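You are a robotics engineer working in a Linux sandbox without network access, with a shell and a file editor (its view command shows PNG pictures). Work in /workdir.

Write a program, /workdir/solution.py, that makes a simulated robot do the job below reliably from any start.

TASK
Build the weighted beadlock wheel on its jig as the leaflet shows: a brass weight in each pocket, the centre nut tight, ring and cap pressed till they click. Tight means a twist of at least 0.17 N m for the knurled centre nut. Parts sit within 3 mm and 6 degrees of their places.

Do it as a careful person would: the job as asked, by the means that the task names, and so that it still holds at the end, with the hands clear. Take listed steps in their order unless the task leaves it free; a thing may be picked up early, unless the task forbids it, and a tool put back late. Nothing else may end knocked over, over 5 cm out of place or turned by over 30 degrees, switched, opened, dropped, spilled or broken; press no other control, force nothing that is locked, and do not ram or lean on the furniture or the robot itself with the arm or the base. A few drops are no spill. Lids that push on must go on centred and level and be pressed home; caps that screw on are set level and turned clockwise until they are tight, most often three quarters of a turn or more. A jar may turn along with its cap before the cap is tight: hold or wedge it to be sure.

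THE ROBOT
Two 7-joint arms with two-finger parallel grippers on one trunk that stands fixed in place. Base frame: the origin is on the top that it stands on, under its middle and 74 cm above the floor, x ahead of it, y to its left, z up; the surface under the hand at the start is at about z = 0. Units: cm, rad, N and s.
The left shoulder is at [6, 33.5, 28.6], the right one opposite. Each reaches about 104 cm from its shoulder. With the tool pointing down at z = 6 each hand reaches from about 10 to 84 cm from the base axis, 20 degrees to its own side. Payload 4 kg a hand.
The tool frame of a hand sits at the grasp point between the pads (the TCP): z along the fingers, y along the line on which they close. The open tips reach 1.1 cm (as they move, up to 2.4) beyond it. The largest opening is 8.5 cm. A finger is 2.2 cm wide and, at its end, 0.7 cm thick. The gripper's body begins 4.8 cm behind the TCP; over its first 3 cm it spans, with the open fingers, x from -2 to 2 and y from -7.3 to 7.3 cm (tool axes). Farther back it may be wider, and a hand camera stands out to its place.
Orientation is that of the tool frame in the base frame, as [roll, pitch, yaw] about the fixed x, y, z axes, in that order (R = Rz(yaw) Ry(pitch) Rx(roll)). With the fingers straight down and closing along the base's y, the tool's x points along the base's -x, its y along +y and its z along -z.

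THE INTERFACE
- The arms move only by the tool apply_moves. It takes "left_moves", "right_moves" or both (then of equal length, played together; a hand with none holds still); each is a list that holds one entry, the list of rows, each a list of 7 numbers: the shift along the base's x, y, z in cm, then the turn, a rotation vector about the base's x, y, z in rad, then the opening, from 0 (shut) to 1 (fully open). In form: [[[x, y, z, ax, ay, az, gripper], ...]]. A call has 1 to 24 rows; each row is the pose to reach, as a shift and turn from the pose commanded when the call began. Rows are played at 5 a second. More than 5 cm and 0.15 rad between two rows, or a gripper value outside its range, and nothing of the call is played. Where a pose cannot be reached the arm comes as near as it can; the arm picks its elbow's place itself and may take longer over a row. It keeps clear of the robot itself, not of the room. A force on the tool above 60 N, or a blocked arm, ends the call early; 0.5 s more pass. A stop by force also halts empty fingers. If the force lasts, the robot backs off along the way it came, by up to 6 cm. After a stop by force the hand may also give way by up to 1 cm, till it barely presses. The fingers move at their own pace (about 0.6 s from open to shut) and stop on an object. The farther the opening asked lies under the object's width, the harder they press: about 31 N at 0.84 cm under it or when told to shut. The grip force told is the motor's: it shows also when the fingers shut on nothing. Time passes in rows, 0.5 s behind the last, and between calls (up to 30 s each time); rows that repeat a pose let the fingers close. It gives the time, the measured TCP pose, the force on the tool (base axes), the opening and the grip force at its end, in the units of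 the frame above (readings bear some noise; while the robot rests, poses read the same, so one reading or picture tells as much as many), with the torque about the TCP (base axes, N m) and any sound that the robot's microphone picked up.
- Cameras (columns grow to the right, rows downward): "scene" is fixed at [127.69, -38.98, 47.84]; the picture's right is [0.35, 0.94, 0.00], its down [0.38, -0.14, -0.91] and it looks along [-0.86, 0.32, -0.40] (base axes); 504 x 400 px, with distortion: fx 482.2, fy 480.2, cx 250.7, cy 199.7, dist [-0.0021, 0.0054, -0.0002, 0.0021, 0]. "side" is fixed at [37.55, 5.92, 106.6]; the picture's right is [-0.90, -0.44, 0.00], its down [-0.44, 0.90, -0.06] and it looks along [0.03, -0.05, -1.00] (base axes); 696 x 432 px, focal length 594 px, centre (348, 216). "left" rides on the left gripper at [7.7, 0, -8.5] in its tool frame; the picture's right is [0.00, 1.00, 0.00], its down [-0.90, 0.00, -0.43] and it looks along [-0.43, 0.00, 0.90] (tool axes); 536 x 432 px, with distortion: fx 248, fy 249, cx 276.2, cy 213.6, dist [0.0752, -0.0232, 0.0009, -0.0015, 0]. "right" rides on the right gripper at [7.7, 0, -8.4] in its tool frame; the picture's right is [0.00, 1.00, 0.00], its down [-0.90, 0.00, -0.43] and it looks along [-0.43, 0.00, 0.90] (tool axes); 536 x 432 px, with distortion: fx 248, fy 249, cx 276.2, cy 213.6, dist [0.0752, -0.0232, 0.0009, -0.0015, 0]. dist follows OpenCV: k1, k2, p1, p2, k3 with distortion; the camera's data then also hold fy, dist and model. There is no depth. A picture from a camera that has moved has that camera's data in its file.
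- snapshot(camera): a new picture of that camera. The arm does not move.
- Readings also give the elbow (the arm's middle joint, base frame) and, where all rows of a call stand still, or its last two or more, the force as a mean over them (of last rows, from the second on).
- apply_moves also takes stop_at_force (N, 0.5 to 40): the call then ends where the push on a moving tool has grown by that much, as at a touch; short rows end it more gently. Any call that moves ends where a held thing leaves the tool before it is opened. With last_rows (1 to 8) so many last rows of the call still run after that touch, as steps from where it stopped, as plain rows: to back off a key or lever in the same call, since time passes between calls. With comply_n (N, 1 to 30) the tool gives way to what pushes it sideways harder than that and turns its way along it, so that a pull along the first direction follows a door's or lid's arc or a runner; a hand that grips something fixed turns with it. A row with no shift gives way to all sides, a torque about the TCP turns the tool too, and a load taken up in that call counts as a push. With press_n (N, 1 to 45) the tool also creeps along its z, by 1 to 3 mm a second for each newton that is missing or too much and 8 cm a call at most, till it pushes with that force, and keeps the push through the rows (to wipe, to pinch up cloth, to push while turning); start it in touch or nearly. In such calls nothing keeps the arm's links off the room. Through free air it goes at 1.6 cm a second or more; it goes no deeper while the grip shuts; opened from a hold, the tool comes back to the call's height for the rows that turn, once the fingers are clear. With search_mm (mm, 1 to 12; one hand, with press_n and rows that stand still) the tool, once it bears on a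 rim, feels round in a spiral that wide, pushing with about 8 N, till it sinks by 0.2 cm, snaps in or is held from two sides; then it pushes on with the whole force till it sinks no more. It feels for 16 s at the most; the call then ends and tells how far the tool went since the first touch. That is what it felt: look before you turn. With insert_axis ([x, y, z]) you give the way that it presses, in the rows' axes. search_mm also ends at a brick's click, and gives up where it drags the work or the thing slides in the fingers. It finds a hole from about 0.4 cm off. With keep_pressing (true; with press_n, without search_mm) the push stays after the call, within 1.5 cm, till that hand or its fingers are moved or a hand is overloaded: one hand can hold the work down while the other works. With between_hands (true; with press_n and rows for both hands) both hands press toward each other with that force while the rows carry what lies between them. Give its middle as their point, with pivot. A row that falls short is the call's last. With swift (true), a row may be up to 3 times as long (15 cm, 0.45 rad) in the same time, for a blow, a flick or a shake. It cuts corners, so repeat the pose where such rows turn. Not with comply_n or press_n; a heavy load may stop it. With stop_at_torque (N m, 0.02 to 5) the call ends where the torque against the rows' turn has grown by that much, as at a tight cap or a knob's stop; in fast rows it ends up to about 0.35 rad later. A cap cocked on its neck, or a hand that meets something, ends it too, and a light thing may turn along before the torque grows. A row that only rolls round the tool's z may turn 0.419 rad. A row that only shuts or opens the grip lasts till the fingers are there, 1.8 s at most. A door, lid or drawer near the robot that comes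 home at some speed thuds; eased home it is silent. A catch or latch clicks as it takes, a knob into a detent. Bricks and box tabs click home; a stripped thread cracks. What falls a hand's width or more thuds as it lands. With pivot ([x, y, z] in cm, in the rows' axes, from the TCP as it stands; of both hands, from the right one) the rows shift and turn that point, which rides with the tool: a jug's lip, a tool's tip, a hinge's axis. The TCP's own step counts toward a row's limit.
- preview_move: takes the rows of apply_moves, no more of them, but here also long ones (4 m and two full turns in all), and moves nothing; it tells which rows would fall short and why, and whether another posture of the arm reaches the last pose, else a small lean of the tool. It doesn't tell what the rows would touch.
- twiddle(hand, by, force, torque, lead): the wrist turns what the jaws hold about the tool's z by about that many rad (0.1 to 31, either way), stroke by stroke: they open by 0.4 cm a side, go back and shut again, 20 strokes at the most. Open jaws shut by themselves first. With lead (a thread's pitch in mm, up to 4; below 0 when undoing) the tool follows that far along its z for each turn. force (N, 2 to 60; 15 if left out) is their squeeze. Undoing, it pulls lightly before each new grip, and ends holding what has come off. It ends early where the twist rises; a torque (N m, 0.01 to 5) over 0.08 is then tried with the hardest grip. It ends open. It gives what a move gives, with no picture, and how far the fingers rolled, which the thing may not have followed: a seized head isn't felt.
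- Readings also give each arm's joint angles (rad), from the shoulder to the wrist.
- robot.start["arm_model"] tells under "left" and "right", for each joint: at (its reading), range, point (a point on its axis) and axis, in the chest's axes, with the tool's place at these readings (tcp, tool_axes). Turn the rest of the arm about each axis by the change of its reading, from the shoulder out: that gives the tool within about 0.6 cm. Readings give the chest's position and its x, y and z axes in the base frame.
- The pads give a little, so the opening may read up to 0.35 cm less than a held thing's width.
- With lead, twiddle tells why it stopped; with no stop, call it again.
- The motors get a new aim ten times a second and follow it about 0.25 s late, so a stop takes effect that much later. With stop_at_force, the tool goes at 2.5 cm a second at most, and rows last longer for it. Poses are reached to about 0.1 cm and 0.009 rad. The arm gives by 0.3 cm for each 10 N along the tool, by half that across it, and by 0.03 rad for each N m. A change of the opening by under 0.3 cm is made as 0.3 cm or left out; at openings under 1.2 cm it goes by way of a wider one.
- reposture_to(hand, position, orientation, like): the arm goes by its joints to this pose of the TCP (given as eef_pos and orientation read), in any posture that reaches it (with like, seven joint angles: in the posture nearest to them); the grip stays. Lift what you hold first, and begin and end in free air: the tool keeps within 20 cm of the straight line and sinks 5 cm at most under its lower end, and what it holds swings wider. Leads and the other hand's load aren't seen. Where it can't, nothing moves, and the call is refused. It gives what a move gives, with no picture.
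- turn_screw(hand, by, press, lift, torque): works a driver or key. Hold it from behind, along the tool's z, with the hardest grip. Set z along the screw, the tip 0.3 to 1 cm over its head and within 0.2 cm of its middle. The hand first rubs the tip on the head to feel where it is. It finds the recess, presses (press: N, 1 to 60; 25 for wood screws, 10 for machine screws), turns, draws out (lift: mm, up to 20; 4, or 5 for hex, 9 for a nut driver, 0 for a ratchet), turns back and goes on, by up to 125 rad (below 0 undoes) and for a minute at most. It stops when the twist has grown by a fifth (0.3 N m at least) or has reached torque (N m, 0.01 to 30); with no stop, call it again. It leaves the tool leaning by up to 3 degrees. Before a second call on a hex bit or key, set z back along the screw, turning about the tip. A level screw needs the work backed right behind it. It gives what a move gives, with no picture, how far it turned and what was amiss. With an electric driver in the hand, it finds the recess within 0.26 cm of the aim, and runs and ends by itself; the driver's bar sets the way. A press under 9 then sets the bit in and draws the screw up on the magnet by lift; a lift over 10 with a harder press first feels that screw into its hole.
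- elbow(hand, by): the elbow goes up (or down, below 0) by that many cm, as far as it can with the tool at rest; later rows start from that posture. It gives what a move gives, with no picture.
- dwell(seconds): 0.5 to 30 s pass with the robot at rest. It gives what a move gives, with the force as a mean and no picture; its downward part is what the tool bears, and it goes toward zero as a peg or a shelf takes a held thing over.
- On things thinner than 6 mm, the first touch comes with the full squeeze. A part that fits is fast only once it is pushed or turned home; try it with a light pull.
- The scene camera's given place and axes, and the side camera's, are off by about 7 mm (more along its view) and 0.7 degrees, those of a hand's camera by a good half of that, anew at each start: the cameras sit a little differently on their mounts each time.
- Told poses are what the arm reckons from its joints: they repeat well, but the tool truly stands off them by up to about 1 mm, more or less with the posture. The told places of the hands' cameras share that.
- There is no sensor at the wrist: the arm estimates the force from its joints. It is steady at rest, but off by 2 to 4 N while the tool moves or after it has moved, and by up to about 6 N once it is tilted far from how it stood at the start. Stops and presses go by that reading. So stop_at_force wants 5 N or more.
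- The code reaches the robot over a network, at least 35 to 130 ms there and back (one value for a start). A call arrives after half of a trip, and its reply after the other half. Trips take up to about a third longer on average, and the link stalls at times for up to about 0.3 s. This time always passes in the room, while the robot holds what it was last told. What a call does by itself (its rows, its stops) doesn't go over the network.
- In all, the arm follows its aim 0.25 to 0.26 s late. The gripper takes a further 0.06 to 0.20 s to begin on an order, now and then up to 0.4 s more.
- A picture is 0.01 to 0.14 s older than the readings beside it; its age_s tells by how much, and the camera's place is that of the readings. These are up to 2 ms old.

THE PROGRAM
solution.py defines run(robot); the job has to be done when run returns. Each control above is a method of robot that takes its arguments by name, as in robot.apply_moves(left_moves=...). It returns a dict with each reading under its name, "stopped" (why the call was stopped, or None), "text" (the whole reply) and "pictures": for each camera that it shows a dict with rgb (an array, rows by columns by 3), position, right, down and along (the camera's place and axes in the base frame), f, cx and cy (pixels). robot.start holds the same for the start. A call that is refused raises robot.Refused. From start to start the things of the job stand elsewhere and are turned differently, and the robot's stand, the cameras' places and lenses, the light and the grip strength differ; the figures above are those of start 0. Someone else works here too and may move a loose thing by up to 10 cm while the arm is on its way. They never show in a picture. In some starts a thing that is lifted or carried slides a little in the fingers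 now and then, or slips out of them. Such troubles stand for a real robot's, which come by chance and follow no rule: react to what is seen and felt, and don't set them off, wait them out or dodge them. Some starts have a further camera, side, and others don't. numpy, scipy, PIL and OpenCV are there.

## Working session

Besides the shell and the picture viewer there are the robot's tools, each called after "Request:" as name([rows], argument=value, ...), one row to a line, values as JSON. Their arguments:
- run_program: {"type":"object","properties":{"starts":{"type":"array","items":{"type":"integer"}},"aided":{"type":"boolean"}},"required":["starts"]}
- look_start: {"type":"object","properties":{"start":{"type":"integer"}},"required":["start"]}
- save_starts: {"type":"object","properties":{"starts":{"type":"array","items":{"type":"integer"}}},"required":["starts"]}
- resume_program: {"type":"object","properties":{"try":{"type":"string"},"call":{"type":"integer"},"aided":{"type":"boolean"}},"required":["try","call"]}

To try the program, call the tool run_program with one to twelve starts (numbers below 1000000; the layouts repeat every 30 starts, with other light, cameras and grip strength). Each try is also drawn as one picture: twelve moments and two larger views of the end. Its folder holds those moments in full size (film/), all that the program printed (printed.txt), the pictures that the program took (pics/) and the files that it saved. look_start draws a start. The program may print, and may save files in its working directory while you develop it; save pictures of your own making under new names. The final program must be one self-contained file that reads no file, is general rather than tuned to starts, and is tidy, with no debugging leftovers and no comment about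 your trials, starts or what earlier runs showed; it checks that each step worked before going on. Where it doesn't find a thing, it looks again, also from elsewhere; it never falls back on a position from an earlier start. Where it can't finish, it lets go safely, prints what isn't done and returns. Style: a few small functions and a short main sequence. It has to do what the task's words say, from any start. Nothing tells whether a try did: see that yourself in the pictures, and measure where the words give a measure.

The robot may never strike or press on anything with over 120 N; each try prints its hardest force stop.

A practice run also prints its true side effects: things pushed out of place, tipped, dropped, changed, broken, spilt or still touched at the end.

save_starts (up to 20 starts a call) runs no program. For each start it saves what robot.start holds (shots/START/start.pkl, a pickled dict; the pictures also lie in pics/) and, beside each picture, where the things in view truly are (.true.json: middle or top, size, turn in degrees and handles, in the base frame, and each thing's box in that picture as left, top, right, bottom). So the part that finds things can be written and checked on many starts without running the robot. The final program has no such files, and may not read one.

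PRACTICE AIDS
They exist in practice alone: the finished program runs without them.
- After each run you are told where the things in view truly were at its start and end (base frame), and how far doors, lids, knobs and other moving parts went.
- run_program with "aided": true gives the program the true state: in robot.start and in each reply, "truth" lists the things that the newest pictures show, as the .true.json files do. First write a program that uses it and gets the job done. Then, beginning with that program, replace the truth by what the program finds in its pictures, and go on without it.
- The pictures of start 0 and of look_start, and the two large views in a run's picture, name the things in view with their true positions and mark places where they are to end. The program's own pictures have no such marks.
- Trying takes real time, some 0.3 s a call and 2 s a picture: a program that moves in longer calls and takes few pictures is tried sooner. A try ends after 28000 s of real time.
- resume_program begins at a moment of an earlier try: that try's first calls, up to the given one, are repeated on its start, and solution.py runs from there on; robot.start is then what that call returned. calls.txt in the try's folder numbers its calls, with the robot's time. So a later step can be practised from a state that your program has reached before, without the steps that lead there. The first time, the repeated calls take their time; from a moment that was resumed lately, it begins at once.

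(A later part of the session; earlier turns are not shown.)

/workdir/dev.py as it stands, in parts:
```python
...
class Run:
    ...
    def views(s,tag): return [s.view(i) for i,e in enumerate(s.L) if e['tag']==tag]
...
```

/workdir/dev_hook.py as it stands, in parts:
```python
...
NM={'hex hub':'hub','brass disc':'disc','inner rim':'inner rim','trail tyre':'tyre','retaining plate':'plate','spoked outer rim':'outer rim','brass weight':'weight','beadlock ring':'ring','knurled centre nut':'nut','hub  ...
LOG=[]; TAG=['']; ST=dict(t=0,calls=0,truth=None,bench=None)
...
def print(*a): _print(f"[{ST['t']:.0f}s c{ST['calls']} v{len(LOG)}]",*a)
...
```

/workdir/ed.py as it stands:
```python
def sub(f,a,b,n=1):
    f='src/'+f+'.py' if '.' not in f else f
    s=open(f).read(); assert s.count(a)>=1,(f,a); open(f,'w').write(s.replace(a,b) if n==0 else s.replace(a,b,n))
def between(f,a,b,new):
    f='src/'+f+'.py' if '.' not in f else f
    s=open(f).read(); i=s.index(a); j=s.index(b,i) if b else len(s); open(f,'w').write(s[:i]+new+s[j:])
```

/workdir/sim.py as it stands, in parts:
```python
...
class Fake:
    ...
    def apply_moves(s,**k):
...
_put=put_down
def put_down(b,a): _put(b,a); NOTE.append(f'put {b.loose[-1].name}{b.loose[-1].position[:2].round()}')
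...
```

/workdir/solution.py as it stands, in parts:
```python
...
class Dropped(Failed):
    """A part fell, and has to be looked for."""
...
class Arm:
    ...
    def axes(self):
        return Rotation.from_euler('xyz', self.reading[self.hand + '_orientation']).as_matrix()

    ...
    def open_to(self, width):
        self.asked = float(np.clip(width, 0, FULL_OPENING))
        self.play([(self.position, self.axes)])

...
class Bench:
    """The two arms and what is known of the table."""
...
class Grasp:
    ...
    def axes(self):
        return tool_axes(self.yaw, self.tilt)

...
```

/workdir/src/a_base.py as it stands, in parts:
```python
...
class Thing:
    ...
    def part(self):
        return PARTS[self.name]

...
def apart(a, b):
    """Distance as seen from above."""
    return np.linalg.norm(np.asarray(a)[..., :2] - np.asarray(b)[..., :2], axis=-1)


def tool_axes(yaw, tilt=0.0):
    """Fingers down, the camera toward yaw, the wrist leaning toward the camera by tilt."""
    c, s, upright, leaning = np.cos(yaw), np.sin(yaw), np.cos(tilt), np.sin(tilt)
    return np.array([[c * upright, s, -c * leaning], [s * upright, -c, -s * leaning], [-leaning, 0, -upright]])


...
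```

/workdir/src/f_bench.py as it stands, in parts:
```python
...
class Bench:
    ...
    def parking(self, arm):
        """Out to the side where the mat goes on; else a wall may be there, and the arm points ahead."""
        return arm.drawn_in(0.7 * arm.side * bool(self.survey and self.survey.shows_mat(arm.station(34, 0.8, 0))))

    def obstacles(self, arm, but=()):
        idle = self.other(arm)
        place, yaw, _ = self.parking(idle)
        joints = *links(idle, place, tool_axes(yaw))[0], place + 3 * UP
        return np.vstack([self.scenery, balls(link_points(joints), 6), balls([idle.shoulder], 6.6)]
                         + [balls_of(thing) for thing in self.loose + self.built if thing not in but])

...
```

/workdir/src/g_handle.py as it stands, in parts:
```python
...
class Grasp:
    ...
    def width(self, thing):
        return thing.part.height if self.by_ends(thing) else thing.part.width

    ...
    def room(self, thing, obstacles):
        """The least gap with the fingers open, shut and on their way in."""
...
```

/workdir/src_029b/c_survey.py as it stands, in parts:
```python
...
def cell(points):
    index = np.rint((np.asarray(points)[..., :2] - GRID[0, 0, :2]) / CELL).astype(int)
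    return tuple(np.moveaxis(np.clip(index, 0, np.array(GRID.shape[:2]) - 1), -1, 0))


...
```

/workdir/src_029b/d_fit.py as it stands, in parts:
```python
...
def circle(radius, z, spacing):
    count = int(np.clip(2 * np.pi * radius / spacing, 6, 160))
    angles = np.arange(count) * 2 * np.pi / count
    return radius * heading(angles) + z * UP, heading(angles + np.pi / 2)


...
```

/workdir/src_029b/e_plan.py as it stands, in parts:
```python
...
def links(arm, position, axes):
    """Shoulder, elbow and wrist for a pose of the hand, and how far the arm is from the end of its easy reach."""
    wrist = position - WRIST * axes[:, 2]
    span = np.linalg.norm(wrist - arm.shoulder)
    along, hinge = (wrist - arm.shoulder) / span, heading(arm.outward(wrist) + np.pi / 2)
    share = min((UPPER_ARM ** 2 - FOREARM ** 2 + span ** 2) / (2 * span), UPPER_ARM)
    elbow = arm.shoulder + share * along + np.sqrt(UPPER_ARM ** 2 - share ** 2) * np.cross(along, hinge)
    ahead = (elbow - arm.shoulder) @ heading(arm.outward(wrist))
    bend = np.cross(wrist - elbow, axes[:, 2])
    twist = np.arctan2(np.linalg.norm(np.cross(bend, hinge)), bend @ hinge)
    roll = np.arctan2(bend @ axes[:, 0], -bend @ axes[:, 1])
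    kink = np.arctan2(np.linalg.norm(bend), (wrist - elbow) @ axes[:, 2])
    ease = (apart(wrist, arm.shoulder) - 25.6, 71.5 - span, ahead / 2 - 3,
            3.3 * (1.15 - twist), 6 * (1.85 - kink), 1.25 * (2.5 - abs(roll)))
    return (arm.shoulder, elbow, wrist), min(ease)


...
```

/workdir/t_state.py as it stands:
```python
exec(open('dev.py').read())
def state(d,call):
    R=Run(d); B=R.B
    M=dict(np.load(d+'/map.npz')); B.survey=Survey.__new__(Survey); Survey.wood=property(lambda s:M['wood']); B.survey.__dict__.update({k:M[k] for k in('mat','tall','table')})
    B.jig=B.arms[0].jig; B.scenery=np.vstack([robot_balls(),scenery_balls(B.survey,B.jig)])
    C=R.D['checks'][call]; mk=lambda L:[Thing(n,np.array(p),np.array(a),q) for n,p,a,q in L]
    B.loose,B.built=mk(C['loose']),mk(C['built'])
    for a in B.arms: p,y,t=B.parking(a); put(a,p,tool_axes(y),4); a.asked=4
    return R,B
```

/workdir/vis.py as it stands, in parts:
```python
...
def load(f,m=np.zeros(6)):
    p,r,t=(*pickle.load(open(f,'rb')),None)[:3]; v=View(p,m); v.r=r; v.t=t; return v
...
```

```bash
cd /workdir && cat mk_maps.py | head -20; python3 mk_maps.py >/dev/null 2>&1; L=$(ls maps/*.jig | xargs -n1 basename | cut -d. -f1 | sort -n | tr '\n' ' '); echo $L; cat sim.py | head -70
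```

```text
from dev import *
import os,shutil
for d in sorted(glob.glob('runs/0*_start*')):
    L=int(d.split('start')[-1])%30
    if os.path.exists(d+'/map.npz'): shutil.copy(d+'/map.npz',f'maps/{L}.npz')
    elif '022' not in d and os.path.exists(d+'/views.pkl') and not os.path.exists(f'maps/{L}.npz'):
        R=Run(d); S=Survey(R.views('survey')); np.savez_compressed(f'maps/{L}.npz',mat=S.mat,tall=S.tall,table=S.table,wood=S.wood)
print(sorted(int(f[5:-4]) for f in glob.glob('maps/*.npz')))
import json
for d in sorted(glob.glob('runs/0*_start*/views.pkl')):
    L=int(d.split('start')[-1].split('/')[0])%30
    if not os.path.exists(f'maps/{L}.jig'):
        j=[x for x in pickle.load(open(d,'rb'))['jig'].values() if x is not None]
        if j: json.dump(list(j[0]),open(f'maps/{L}.jig','w'))
0 1 2 3 4 5 6 7 8 9 10 11 12 13 14 15 16 17 18 19 20 21 22 23 24 25 26 27 28
"""kinematic dry run of the planning on saved maps + true layouts"""
exec(open("dev.py").read())
import json,os,traceback
G=globals()
class Refused(Exception): pass
class Fake:
    Refused=Refused
    def __init__(s,L):
        d=pickle.load(open(f'shots/{L}/start.pkl','rb')); s.start={k:v for k,v in d.items() if k.startswith(('left_','right_'))}; s.start.update(text='',stopped=None); s.r=dict(s.start); s.t=0; s.width=0; s.worst=0
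    def apply_moves(s,**k):
        h='left' if 'left_moves' in k else 'right'; rows=np.array(k[h+'_moves'][0]); r=s.r=dict(s.r); a=[x for x in B.arms if x.hand==h][0]
        d=np.diff(np.vstack([np.zeros(7),rows]),axis=0); Rs=Rotation.from_rotvec(np.vstack([np.zeros(3),rows[:,3:6]]))
        assert np.linalg.norm(d[:,:3],axis=1).max()<5 and (Rs[1:]*Rs[:-1].inv()).magnitude().max()<0.15,'row too long'
        p=np.array(r[h+'_eef_pos'])+rows[-1,:3]; Rr=Rs[-1]*Rotation.from_euler('xyz',r[h+'_orientation']); ax=Rr.as_matrix()
        p[2]-=.3*('press_n' in k); r[h+'_eef_pos']=list(p); r[h+'_orientation']=list(Rr.as_euler('xyz')); r[h+'_opening']=rows[-1,6]*8.5 if rows[-1,6] else s.width
        q=list(r[h+'_joint angles']); q[6]=-a.side*wrap(np.arctan2(ax[0,1],-ax[1,1])-a.outward(p-31*ax[:,2])); r[h+'_joint angles']=q
        r['text']='snap' if 'press_n' in k else ''; s.t+=len(rows)*.2+.6
        return r
    def reposture_to(s,hand,position,orientation,like): s.r=dict(s.r,**{hand+'_eef_pos':position,hand+'_orientation':orientation,hand+'_joint angles':like}); return s.r
    def twiddle(s,**k): s.r=dict(s.r,text='rose to the torque'); return s.r
class FS:
    def __init__(s,views=None,heights=None): s.__dict__.update(MAP)
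    shows_mat=Survey.shows_mat
Survey=FS
Arm.look=lambda s:types.SimpleNamespace(correct=lambda m:None,arm=s)
def stock(b,views):
    b.survey=FS()
    if b.jig is None: b.jig=JIG; b.built=[Thing('jig',JIG)]
    b.scenery=np.vstack([robot_balls(),scenery_balls(b.survey,b.jig)])
    if not b.loose and len(b.built)==1: b.loose=[Thing(n,c-UP*min(c[2],PARTS[n].height/2),quality=.5) if c[2]!=.5 else lying(Thing(n,c-1.1*UP),np.radians(t['yaw']+90)) for n,c,t in T if n in PARTS]
Bench.take_stock=stock
calibrate=lambda arm,views,jig:(np.zeros(6),JIG,0.1 if len(views)>=6 else print('few cal views',len(views)) or 0.1)
def recognise(g,v,j): return Thing(g.name,g.position,g.axis,.5)
def sweep(t,*a): return Thing(t.name,t.position,t.axis,t.quality)
def refine(t,*a): return t
def sighting(a): return 1-abs(SLIDES)
def read_pockets(b,a):
    look_down(b,a); b.pockets=PH+np.arange(6)*np.pi/3
_pick=pick
def pick(b,t,g):
    R.width=t.part.width; 
    if g.tilt or g.offset or g.gap<1 or not t.upright or not b.serves_jig(g.arm): NOTE.append(f"{t.name}{t.position[:2].round()}{g.arm.hand[0]} t{g.tilt} o{g.offset} g{g.gap}"+' lying'*(not t.upright))
    _pick(b,t,g)
_put=put_down
def put_down(b,a): _put(b,a); NOTE.append(f'put {b.loose[-1].name}{b.loose[-1].position[:2].round()}')
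_lower=lower
def lower(arm,target,axes,**a):
    g=room(arm,target-axes@arm.load.position,axes,arm.opening+1,np.vstack([B.scenery,B.obstacles(arm)[len(B.scenery):len(B.scenery)+24]]))
    if g<1: NOTE.append(f'!tight {arm.load.name} {g:.1f}')
    return _lower(arm,target,axes,**a)
_init=Bench.__init__
def _i(s,r): _init(s,r); G['B']=s
Bench.__init__=_i
import json
def jig_of(L):
    f=f'maps/{L}.jig'
    return np.array(json.load(open(f)))
for L in map(int,sys.argv[1:]) if sys.argv[1:] else sorted(int(f[5:-4]) for f in glob.glob('maps/*.npz')):
    MAP=dict(np.load(f'maps/{L}.npz')); T=[(NM[t['name']],np.array(t['centre']),t) for t in truth(L)]; JIG=jig_of(L); R=Fake(L); NOTE=[]; PH=np.random.rand(); t0=time.time()
    print('==',L,JIG[:2],end=' ')
    try: run(R)
    except Exception: print(traceback.format_exc()[-400:]); break
    print('  ',' | '.join(NOTE),f'| {R.t:.0f}s cpu {time.time()-t0:.0f}')
```

```bash
cd /workdir && python3 - <<'EOF'
from ed import *
sub('sim.py',"def put_down(b,a): _put(b,a);","def put_down(b,a,shun=()): _put(b,a,shun);")
sub('sim.py',"R.width=t.part.width","R.width=g.width(t)")
sub('sim.py',"        return r\n","        r['stopped']='F' if 'stop_at_force' in k and np.allclose(rows[-1,:3],[0,0,-1.2]) else None\n        return r\n")
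EOF
(timeout 570 python3 -u sim.py 0 1 2 3 4 5 6 7 8 9 10 11 12 13 14 > s1.txt 2>&1 &  timeout 570 python3 -u sim.py 15 16 17 18 19 20 21 22 23 24 25 26 27 28 > s2.txt 2>&1; wait); cat s1.txt s2.txt | cut -c1-330
```

```text
== 0 [45.03 -4.49] The wheel is built.
   put weight[ 46. -14.] | weight[ 9. -0.]r t0.2 o0 g1.1 | put weight[18. -2.] | cap[85.  6.]l t-0.5 o0 g1.1 | put cap[60.  0.] | 681s cpu 13
== 1 [ 30.53 -15.02] The wheel is built.
   cap[ 19. -42.]r t0.35 o0 g1.1 | put cap[ 28. -26.] | 668s cpu 11
== 2 [25.45  5.08] The wheel is built.
   inner rim[14. 24.]r t0.2 o0 g1.1 | put inner rim[34. 24.] | weight[28. 41.]l t0.2 o0 g1.1 | put weight[32. 26.] | nut[30.  1.]l t0.62 o0 g1.1 | put nut[36.  4.] | cap[ 26. -32.]r t0.2 o0 g1.1 | put cap[ 26. -12.] | 765s cpu 14
== 3 [20.59  0.  ] The wheel is built.
   weight[23.  1.]r t0 o-0.55 g1.1 | put weight[ 16. -10.] | plate[ 4. 24.]r t0.35 o0 g1.1 | put plate[30. 18.] | 792s cpu 17
== 4 [30.46  0.01] The wheel is built.
   weight[18. 34.]l t0.5 o0 g1.1 | put weight[22. 28.] | 708s cpu 10
== 5 [30.46 -4.99] The wheel is built.
   weight[30. -7.]r t0 o0.55 g1.1 | put weight[22.  0.] | 646s cpu 11
== 6 [ 25.4  -10.11] The wheel is built.
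   put weight[ 34. -16.] | put weight[ 38. -20.] | disc[ 22. -47.]r t0.2 o0 g1.1 | put disc[ 22. -22.] | 735s cpu 12
== 7 [20.42 -4.99] The wheel is built.
   disc[ 21. -42.]r t0.35 o0 g1.1 | put disc[ 22. -20.] | weight[21. 35.]l t0.35 o0 g1.1 | put weight[22. 26.] | weight[24. 32.]l t0.35 o0 g1.1 | put weight[26.  4.] | weight[7. 2.]r t0.5 o0 g1.1 | put weight[26.  4.] | outer rim[  8. -20.]l t-0.2 o0 g1.1 | put outer rim[ 16. -18.] | nut[ 18. -31.]l t0.2 o0 g1.1 | put nut[ 20. -
== 8 [30.39 10.03] The wheel is built.
   disc[ 10. -20.]l t-0.2 o0 g1.1 | put disc[18. -8.] | weight[25. 44.]l t0.2 o0 g1.1 | put weight[28. 28.] | plate[18. 41.]l t0.5 o0 g1.1 | put plate[18. 12.] | 779s cpu 12
== 9 [30.46 -0.08] The wheel is built.
   hub[ 18. -30.]l t0.2 o0 g1.1 | put hub[ 22. -22.] | put weight[36.  8.] | cap[27. -5.]l t0.62 o0 g1.1 | put cap[24. -8.] | 780s cpu 14
== 10 [44.96 -4.57] The wheel is built.
   put weight[50.  4.] | 630s cpu 11
== 11 [30.52  0.06] The wheel is built.
   weight[32.  7.]l t0 o0 g1.1 lying | put weight[36.  8.] | weight[36.  8.]r t0.62 o0 g1.1 lying | put weight[38.  8.] | 736s cpu 11
== 12 [30.56  0.06] The wheel is built.
   weight[32.  2.]r t0 o-0.55 g1.1 | put weight[44.  2.] | outer rim[ 21. -32.]r t0.35 o0 g1.1 | put outer rim[ 24. -24.] | 678s cpu 11
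== 13 [30.44 -9.95] The wheel is built.
   weight[52.  3.]l t0 o-0.55 g1.1 | put weight[46.  0.] | nut[ 20. -33.]l t-0.2 o0 g1.1 | put nut[ 24. -24.] | cap[ 22. -48.]r t0.2 o0 g1.1 | put cap[ 26. -28.] | 739s cpu 13
== 14 [30.52 -9.96] The wheel is built.
   plate[12. -4.]r t0.2 o0 g1.1 | put plate[16. -4.] | nut[ 22. -43.]r t0.35 o0 g1.1 | put nut[ 28. -22.] | 741s cpu 13
== 15 [30.58 -9.93] The wheel is built.
   put weight[ 38. -16.] | 715s cpu 11
== 16 [25.59  4.89] Trying again, as the right arm found no way to [ 36. -58.  35.].
Trying again, as the right arm found no way to [ 36. -58.  35.].
Trying again, as the right arm found no way to [ 36. -58.  35.].
```

```bash
cd /workdir && cat t_map.py | head -20; cat > t1.py <<'EOF'
exec(open('t_state.py').read())
R,B=state('runs/030_start196',sorted(pickle.load(open('runs/030_start196/views.pkl','rb'))['checks'])[0])
a=B.arms[1]; p,y,t=B.parking(a); print(p, room(a,p,tool_axes(y),4,B.obstacles(a),slack=1))
S=B.survey; im=np.dstack([S.mat*120,S.wood*255,S.tall*255]).astype(np.uint8); 
for q in (p,a.shoulder,B.jig): cv2.circle(im,tuple(int(i) for i in cell(q)[::-1]),8,(255,255,255),2)
cv2.imwrite('pics/a.png',im[::-1,::-1])
O=B.scenery; print(O[(apart(O,p)<15)][:,2].max())
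EOF
python3 t1.py; grep -n "stock\|Trying" runs/030_start196/log.txt | cut -c1-200
```

```text
exec(open('dev.py').read())
import json
ims=[]
for L in map(int,sys.argv[1:]):
    M=np.load(f'maps/{L}.npz'); im=np.zeros(GRID.shape,np.uint8); im[M['mat']]=(160,110,60); im[M['tall']]=(0,0,120); im[M['wood']]=(0,200,200)
    im=cv2.resize(im[::-1,::-1],None,fx=2,fy=2,interpolation=0); P=lambda p:(int((72-p[1])*8),int((96-p[0])*8))
    j=json.load(open(f'maps/{L}.jig')); cv2.circle(im,P(j),38,(0,255,0),1)
    for t in truth(L):
        n=NM[t['name']]
        if n in PARTS:
            c=np.array(t['centre']); cv2.circle(im,P(c),int(PARTS[n].radius*8),(255,255,255),1); cv2.putText(im,n[:3],P(c+[1,-1,0]),0,.4,(255,255,255))
            if t['tilt']: h=heading(np.radians(t['yaw'])); cv2.line(im,P(c-1.1*h),P(c+1.1*h),(255,0,255),3); print(t)
    for y in(33.2,-33.2): cv2.circle(im,P([6,y]),int(25.6*8),(0,255,255),1)
    ims.append(im[130:,60:-60])
sheet(ims,1)
[ 35.83 -58.32  35.  ] 3.0
11.9
2:[90s c40 v16] stock tyre[34. 35.]0.85 hub[  4. -24.]0.68 disc[ 32. -28.]0.80 ring[ 29. -12.]0.68 cap[42.  0.]0.85 plate[32. 20.]0.80 inner rim[17.  5.]0.69 outer rim[ 19. -22.]0.59 nut[ 17. -31.]0.7
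5:[152s c77 v32] stock tyre[34. 35.]0.87 hub[  5. -24.]0.83 disc[ 31. -28.]0.81 ring[ 29. -12.]0.87 cap[42.  0.]0.96 plate[32. 20.]0.91 inner rim[17.  5.]0.76 outer rim[ 19. -22.]0.75 nut[ 17. -31.]0.
10:[177s c94 v36] Trying again, as the weight slipped out of the fingers.
11:[252s c131 v52] stock tyre[34. 35.]0.87 hub[  5. -24.]0.85 disc[ 31. -28.]0.81 ring[ 29. -12.]0.89 cap[42.  0.]0.95 plate[32. 20.]0.92 inner rim[17.  5.]0.77 outer rim[ 19. -22.]0.75 nut[ 17. -31.]
```

View /workdir/pics/a.png

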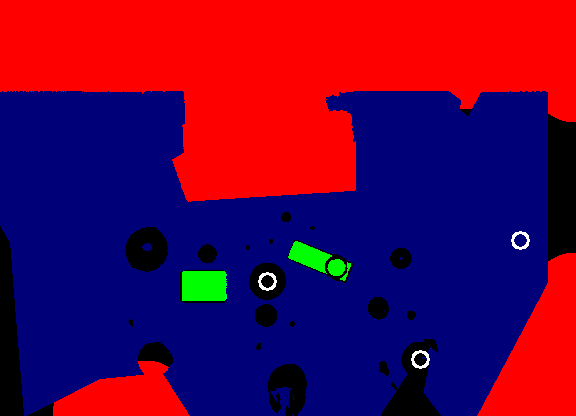

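```bash
cd /workdir && sed 's/^import json$/import json\n_rec=recover\ndef recover(b,t):\n    for a in b.arms: print(a.hand,a.position,a.yaw,a.tilt,a.joints,room(a,a.position,a.axes,4,b.obstacles(a),slack=5),links(a,a.position,a.axes)[1])\n    print(NOTE,b.built); sys.exit()/' sim.py > sim_d.py; timeout 300 python3 -u sim_d.py 16 | cut -c1-300
```

```text
== 16 [25.59  4.89] Trying again, as the right arm found no way to [ 36. -58.  35.].
left [35.83 58.32 35.  ] 0.6999999999999997 6.162975822039155e-33 [0.403, 0.513, 0.81, 1.524, -0.38, 1.269, np.float64(-0.0)] 3.0 0.9254490836969236
right [ -1.2  -22.35  15.77] 2.9257930687188356 0.5 [0.337, 0.459, -0.38, 1.452, 0.176, 1.264, np.float64(0.3578512495465658)] 3.0 0.25530046270039364
['put weight[16. 12.]', 'hub[  4. -24.]l t0.35 o0 g1.1'] [Thing(name='jig', position=array([25.59,  4.89,  0.  ]), axis=array([0., 0., 1.]), quality=0.0)]
```

```bash
cd /workdir && python3 - <<'EOF'
from ed import *
sub('e_plan',"71.5 - span, ahead / 2 - 3,","71.5 - span, ahead / 2 - 3, wrist[0] + 5,")
EOF
(timeout 570 python3 -u sim.py 16 17 18 19 20 21 7 > s1.txt 2>&1 &  timeout 570 python3 -u sim.py 22 23 24 25 26 27 28 > s2.txt 2>&1; wait); cat s1.txt s2.txt | cut -c1-330
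```

```text
== 16 [25.59  4.89] The wheel is built.
   put weight[16. 12.] | hub[  4. -24.]l t0.35 o0 g1.1 | put hub[16. -8.] | weight[15. 39.]l t0.5 o0 g1.1 | put weight[24. 30.] | nut[ 17. -31.]r t0.5 o0 g1.1 | put nut[ 22. -12.] | 769s cpu 15
== 17 [44.99 -4.53] The wheel is built.
   put weight[56. -2.] | put weight[ 46. -14.] | outer rim[75. 10.]l t-0.2 o0 g1.1 | put outer rim[56.  0.] | 677s cpu 12
== 18 [ 30.54 -10.17] The wheel is built.
   disc[11.  2.]r t0.2 o0 g1.1 | put disc[20.  4.] | 634s cpu 10
== 19 [30.6  -0.11] The wheel is built.
   weight[20. 34.]r t-0.2 o0 g1.1 | put weight[22. 26.] | 715s cpu 12
== 20 [30.55  0.03] The wheel is built.
   weight[29. -2.]r t0 o0.55 g1.1 | put weight[38.  6.] | inner rim[18. 39.]l t0.5 o0 g1.1 | put inner rim[18. 20.] | weight[51. 23.]l t0.2 o0 g1.1 | put weight[42. 14.] | 742s cpu 12
== 21 [25.57 -4.97] The wheel is built.
   put weight[36.  0.] | nut[ 16. -37.]r t0.5 o0 g1.1 | put nut[ 32. -20.] | 702s cpu 13
== 7 [20.42 -4.99] The wheel is built.
   disc[ 21. -42.]r t0.35 o0 g1.1 | put disc[ 22. -20.] | weight[21. 35.]l t0.35 o0 g1.1 | put weight[22. 26.] | weight[24. 32.]l t0.35 o0 g1.1 | put weight[26.  4.] | weight[7. 2.]r t0.5 o0 g1.1 | put weight[26.  4.] | outer rim[  8. -20.]l t-0.2 o0 g1.1 | put outer rim[ 16. -18.] | nut[ 18. -31.]l t0.2 o0 g1.1 | put nut[ 20. -
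== 22 [30.44 -0.  ] The wheel is built.
   hub[ 18. -34.]r t0.5 o0 g1.1 | put hub[ 24. -22.] | put weight[20. -2.] | 705s cpu 12
== 23 [ 30.58 -20.01] The wheel is built.
   cap[ 28. -45.]r t0.2 o0 g1.1 | put cap[ 32. -48.] | 672s cpu 11
== 24 [ 20.43 -15.04] The wheel is built.
   hub[ 34. -45.]r t0 o0 g1.1 | put hub[ 38. -24.] | disc[ 15. -23.]l t-0.2 o0 g1.1 | put disc[ 32. -12.] | weight[ 7. 18.]r t0 o0 g1.1 | put weight[28.  2.] | weight[17. 16.]r t0 o0 g1.1 | put weight[ 30. -10.] | weight[ 6. -4.]l t0.35 o0 g1.1 | put weight[ 30. -12.] | weight[22. -7.]r t0 o0 g1.1 lying | put weight[ 30. -12.] |
== 25 [25.62 -5.05] The wheel is built.
   hub[ 24. -31.]r t0.35 o0 g1.1 | put hub[ 26. -26.] | put weight[ 30. -14.] | weight[23. 32.]l t0.35 o0 g1.1 | put weight[24. 22.] | plate[16. 29.]l t0.5 o0 g1.1 | put plate[20. 22.] | outer rim[  8. -44.]r t0.5 o0 g1.1 | put outer rim[ 20. -18.] | nut[31. -9.]r t0.35 o0 g1.1 | put nut[ 36. -10.] | cap[28.  1.]r t0.5 o0 g1.1 |
== 26 [30.51 -0.23] The wheel is built.
    | 640s cpu 10
== 27 [30.54 -0.03] The wheel is built.
   weight[21. 34.]l t0.35 o0 g1.1 | put weight[24. 30.] | nut[  6. -21.]r t0.5 o0 g1.1 | put nut[ 18. -10.] | 741s cpu 13
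== 28 [ 25.44 -10.06] The wheel is built.
   put weight[16. -8.] | nut[ 20. -34.]l t-0.2 o0 g1.1 | put nut[ 22. -26.] | cap[27. -4.]r t0.5 o0 g1.1 | put cap[32. -2.] | 758s cpu 14
```

```bash
cd /workdir && cat > t_slips.py <<'EOF'
import glob,re,pickle,json,numpy as np
n=0;picks=0;runs=0;hit=0
for d in sorted(glob.glob('runs/0[234]?_start*')):
    if int(d[5:8])<22 or int(d[5:8]) in (23,24,26,27,28,31,32): continue
    try: L=open(d+'/log.txt').read().split('\n'); j=np.array(json.load(open(f"maps/{int(d.split('start')[-1])%30}.jig")))
    except Exception: continue
    last=None; out=[]; runs+=1
    for i,l in enumerate(L):
        if ' picked ' in l: last=(int(l[1:].split('s')[0]),re.search(r'load ([a-z ]+)',l)[1]); picks+=1
        if 'left the tool' in l and any('slipped' in x for x in L[i:i+3]):
            p=np.array(eval(re.search(r' [lr] +(?:\{.*?\} )?(\[.*?\])',l)[1])); out.append(f"{last[1]} +{int(l[1:].split('s')[0])-last[0]}s d{np.hypot(*(p-j)[:2]):.0f} z{p[2]:.0f}")
        if 'has slid' in l: out.append('slid '+last[1])
    if out: print(d[5:],out); hit+=1
print(runs,hit,picks)
EOF
python3 t_slips.py
```

```text
022_start12 ['slid hub', 'slid hub', 'slid weight']
025_start120 ['nut +248s d38 z8']
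025_start121 ['outer rim +2s d29 z11', 'cap +3s d14 z8']
025_start142 ['slid weight']
029_start126 ['disc +1s d34 z7', 'weight +91s d10 z5', 'slid weight', 'slid tyre']
029_start152 ['weight +4s d22 z5']
030_start196 ['weight +2s d10 z7']
030_start200 ['weight +2s d11 z15']
030_start206 ['weight +2s d3 z15', 'slid plate', 'tyre +89s d19 z16']
030_start207 ['slid weight', 'plate +37s d41 z12']
030_start208 ['nut +2s d10 z6', 'outer rim +1s d19 z9']
40 11 548
```

```bash
cd /workdir && cat > ex_fault.py <<'EOF'

FAULT=dict(rng=None,armed=None,p=0.3)
_play=Arm.play
def play(self,poses,**o):
    F=FAULT
    if F['rng'] is None: F['rng']=np.random.default_rng(int(abs(self.robot.start['pictures']['scene']['position'][0])*1e4)+SEED)
    if self.load and F['armed'] is not None and not o and len(poses)>1:
        if F['armed']>=min(len(poses),20): F['armed']-=len(poses); F['armed']=max(F['armed'],0)
        else:
            k=F['armed']; F['armed']=None; lost=self.load; w=min(self.opening+1.2,8.5)
            rows=[[*(p-self.position),*Rotation.from_matrix(a@self.axes.T).as_rotvec(),(w if i>=k else 0)/8.5] for i,(p,a) in enumerate(poses[:k+3])]
            self.reading=self.robot.apply_moves(**{self.hand+'_moves':[np.array(rows).tolist()]})
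            self.load=None; self.open_to(w); print('INJECT',lost.name,self.position,'d',round(apart(self.position,self.jig)))
            raise Dropped(f'the {lost.name} was let go')
    return _play(self,poses,**o)
Arm.play=play
_take=Arm.take_in
def take(self,t):
    _take(self,t); F=FAULT; p=F['p']*(0.5 if t.name=='weight' else 1)*(1 if t.upright else 0.3)
    F['armed']=int(F['rng'].integers(2,14)) if F['rng'].random()<p else None
Arm.take_in=take
_lg=Arm.let_go
def lg(self,*a): FAULT['armed']=None; _lg(self,*a)
Arm.let_go=lg
_stock=Bench.take_stock
def stock(b,v):
    _stock(b,v); print('   true odd:',[(NM[t['name']],t['centre'],t['tilt']) for t in {(x['name'],tuple(x['centre'])):x for e in LOG[-len(v):] for x in e['truth'] or []}.values() if t['tilt']>4 and t['name']!='leaflet'])
Bench.take_stock=stock
EOF
(cat src/*.py dev_hook.py; echo "SEED=0"; cat ex_fault.py) > solution.py; python3 -c "import ast;ast.parse(open('solution.py').read())"
```

```text
(no output)
```

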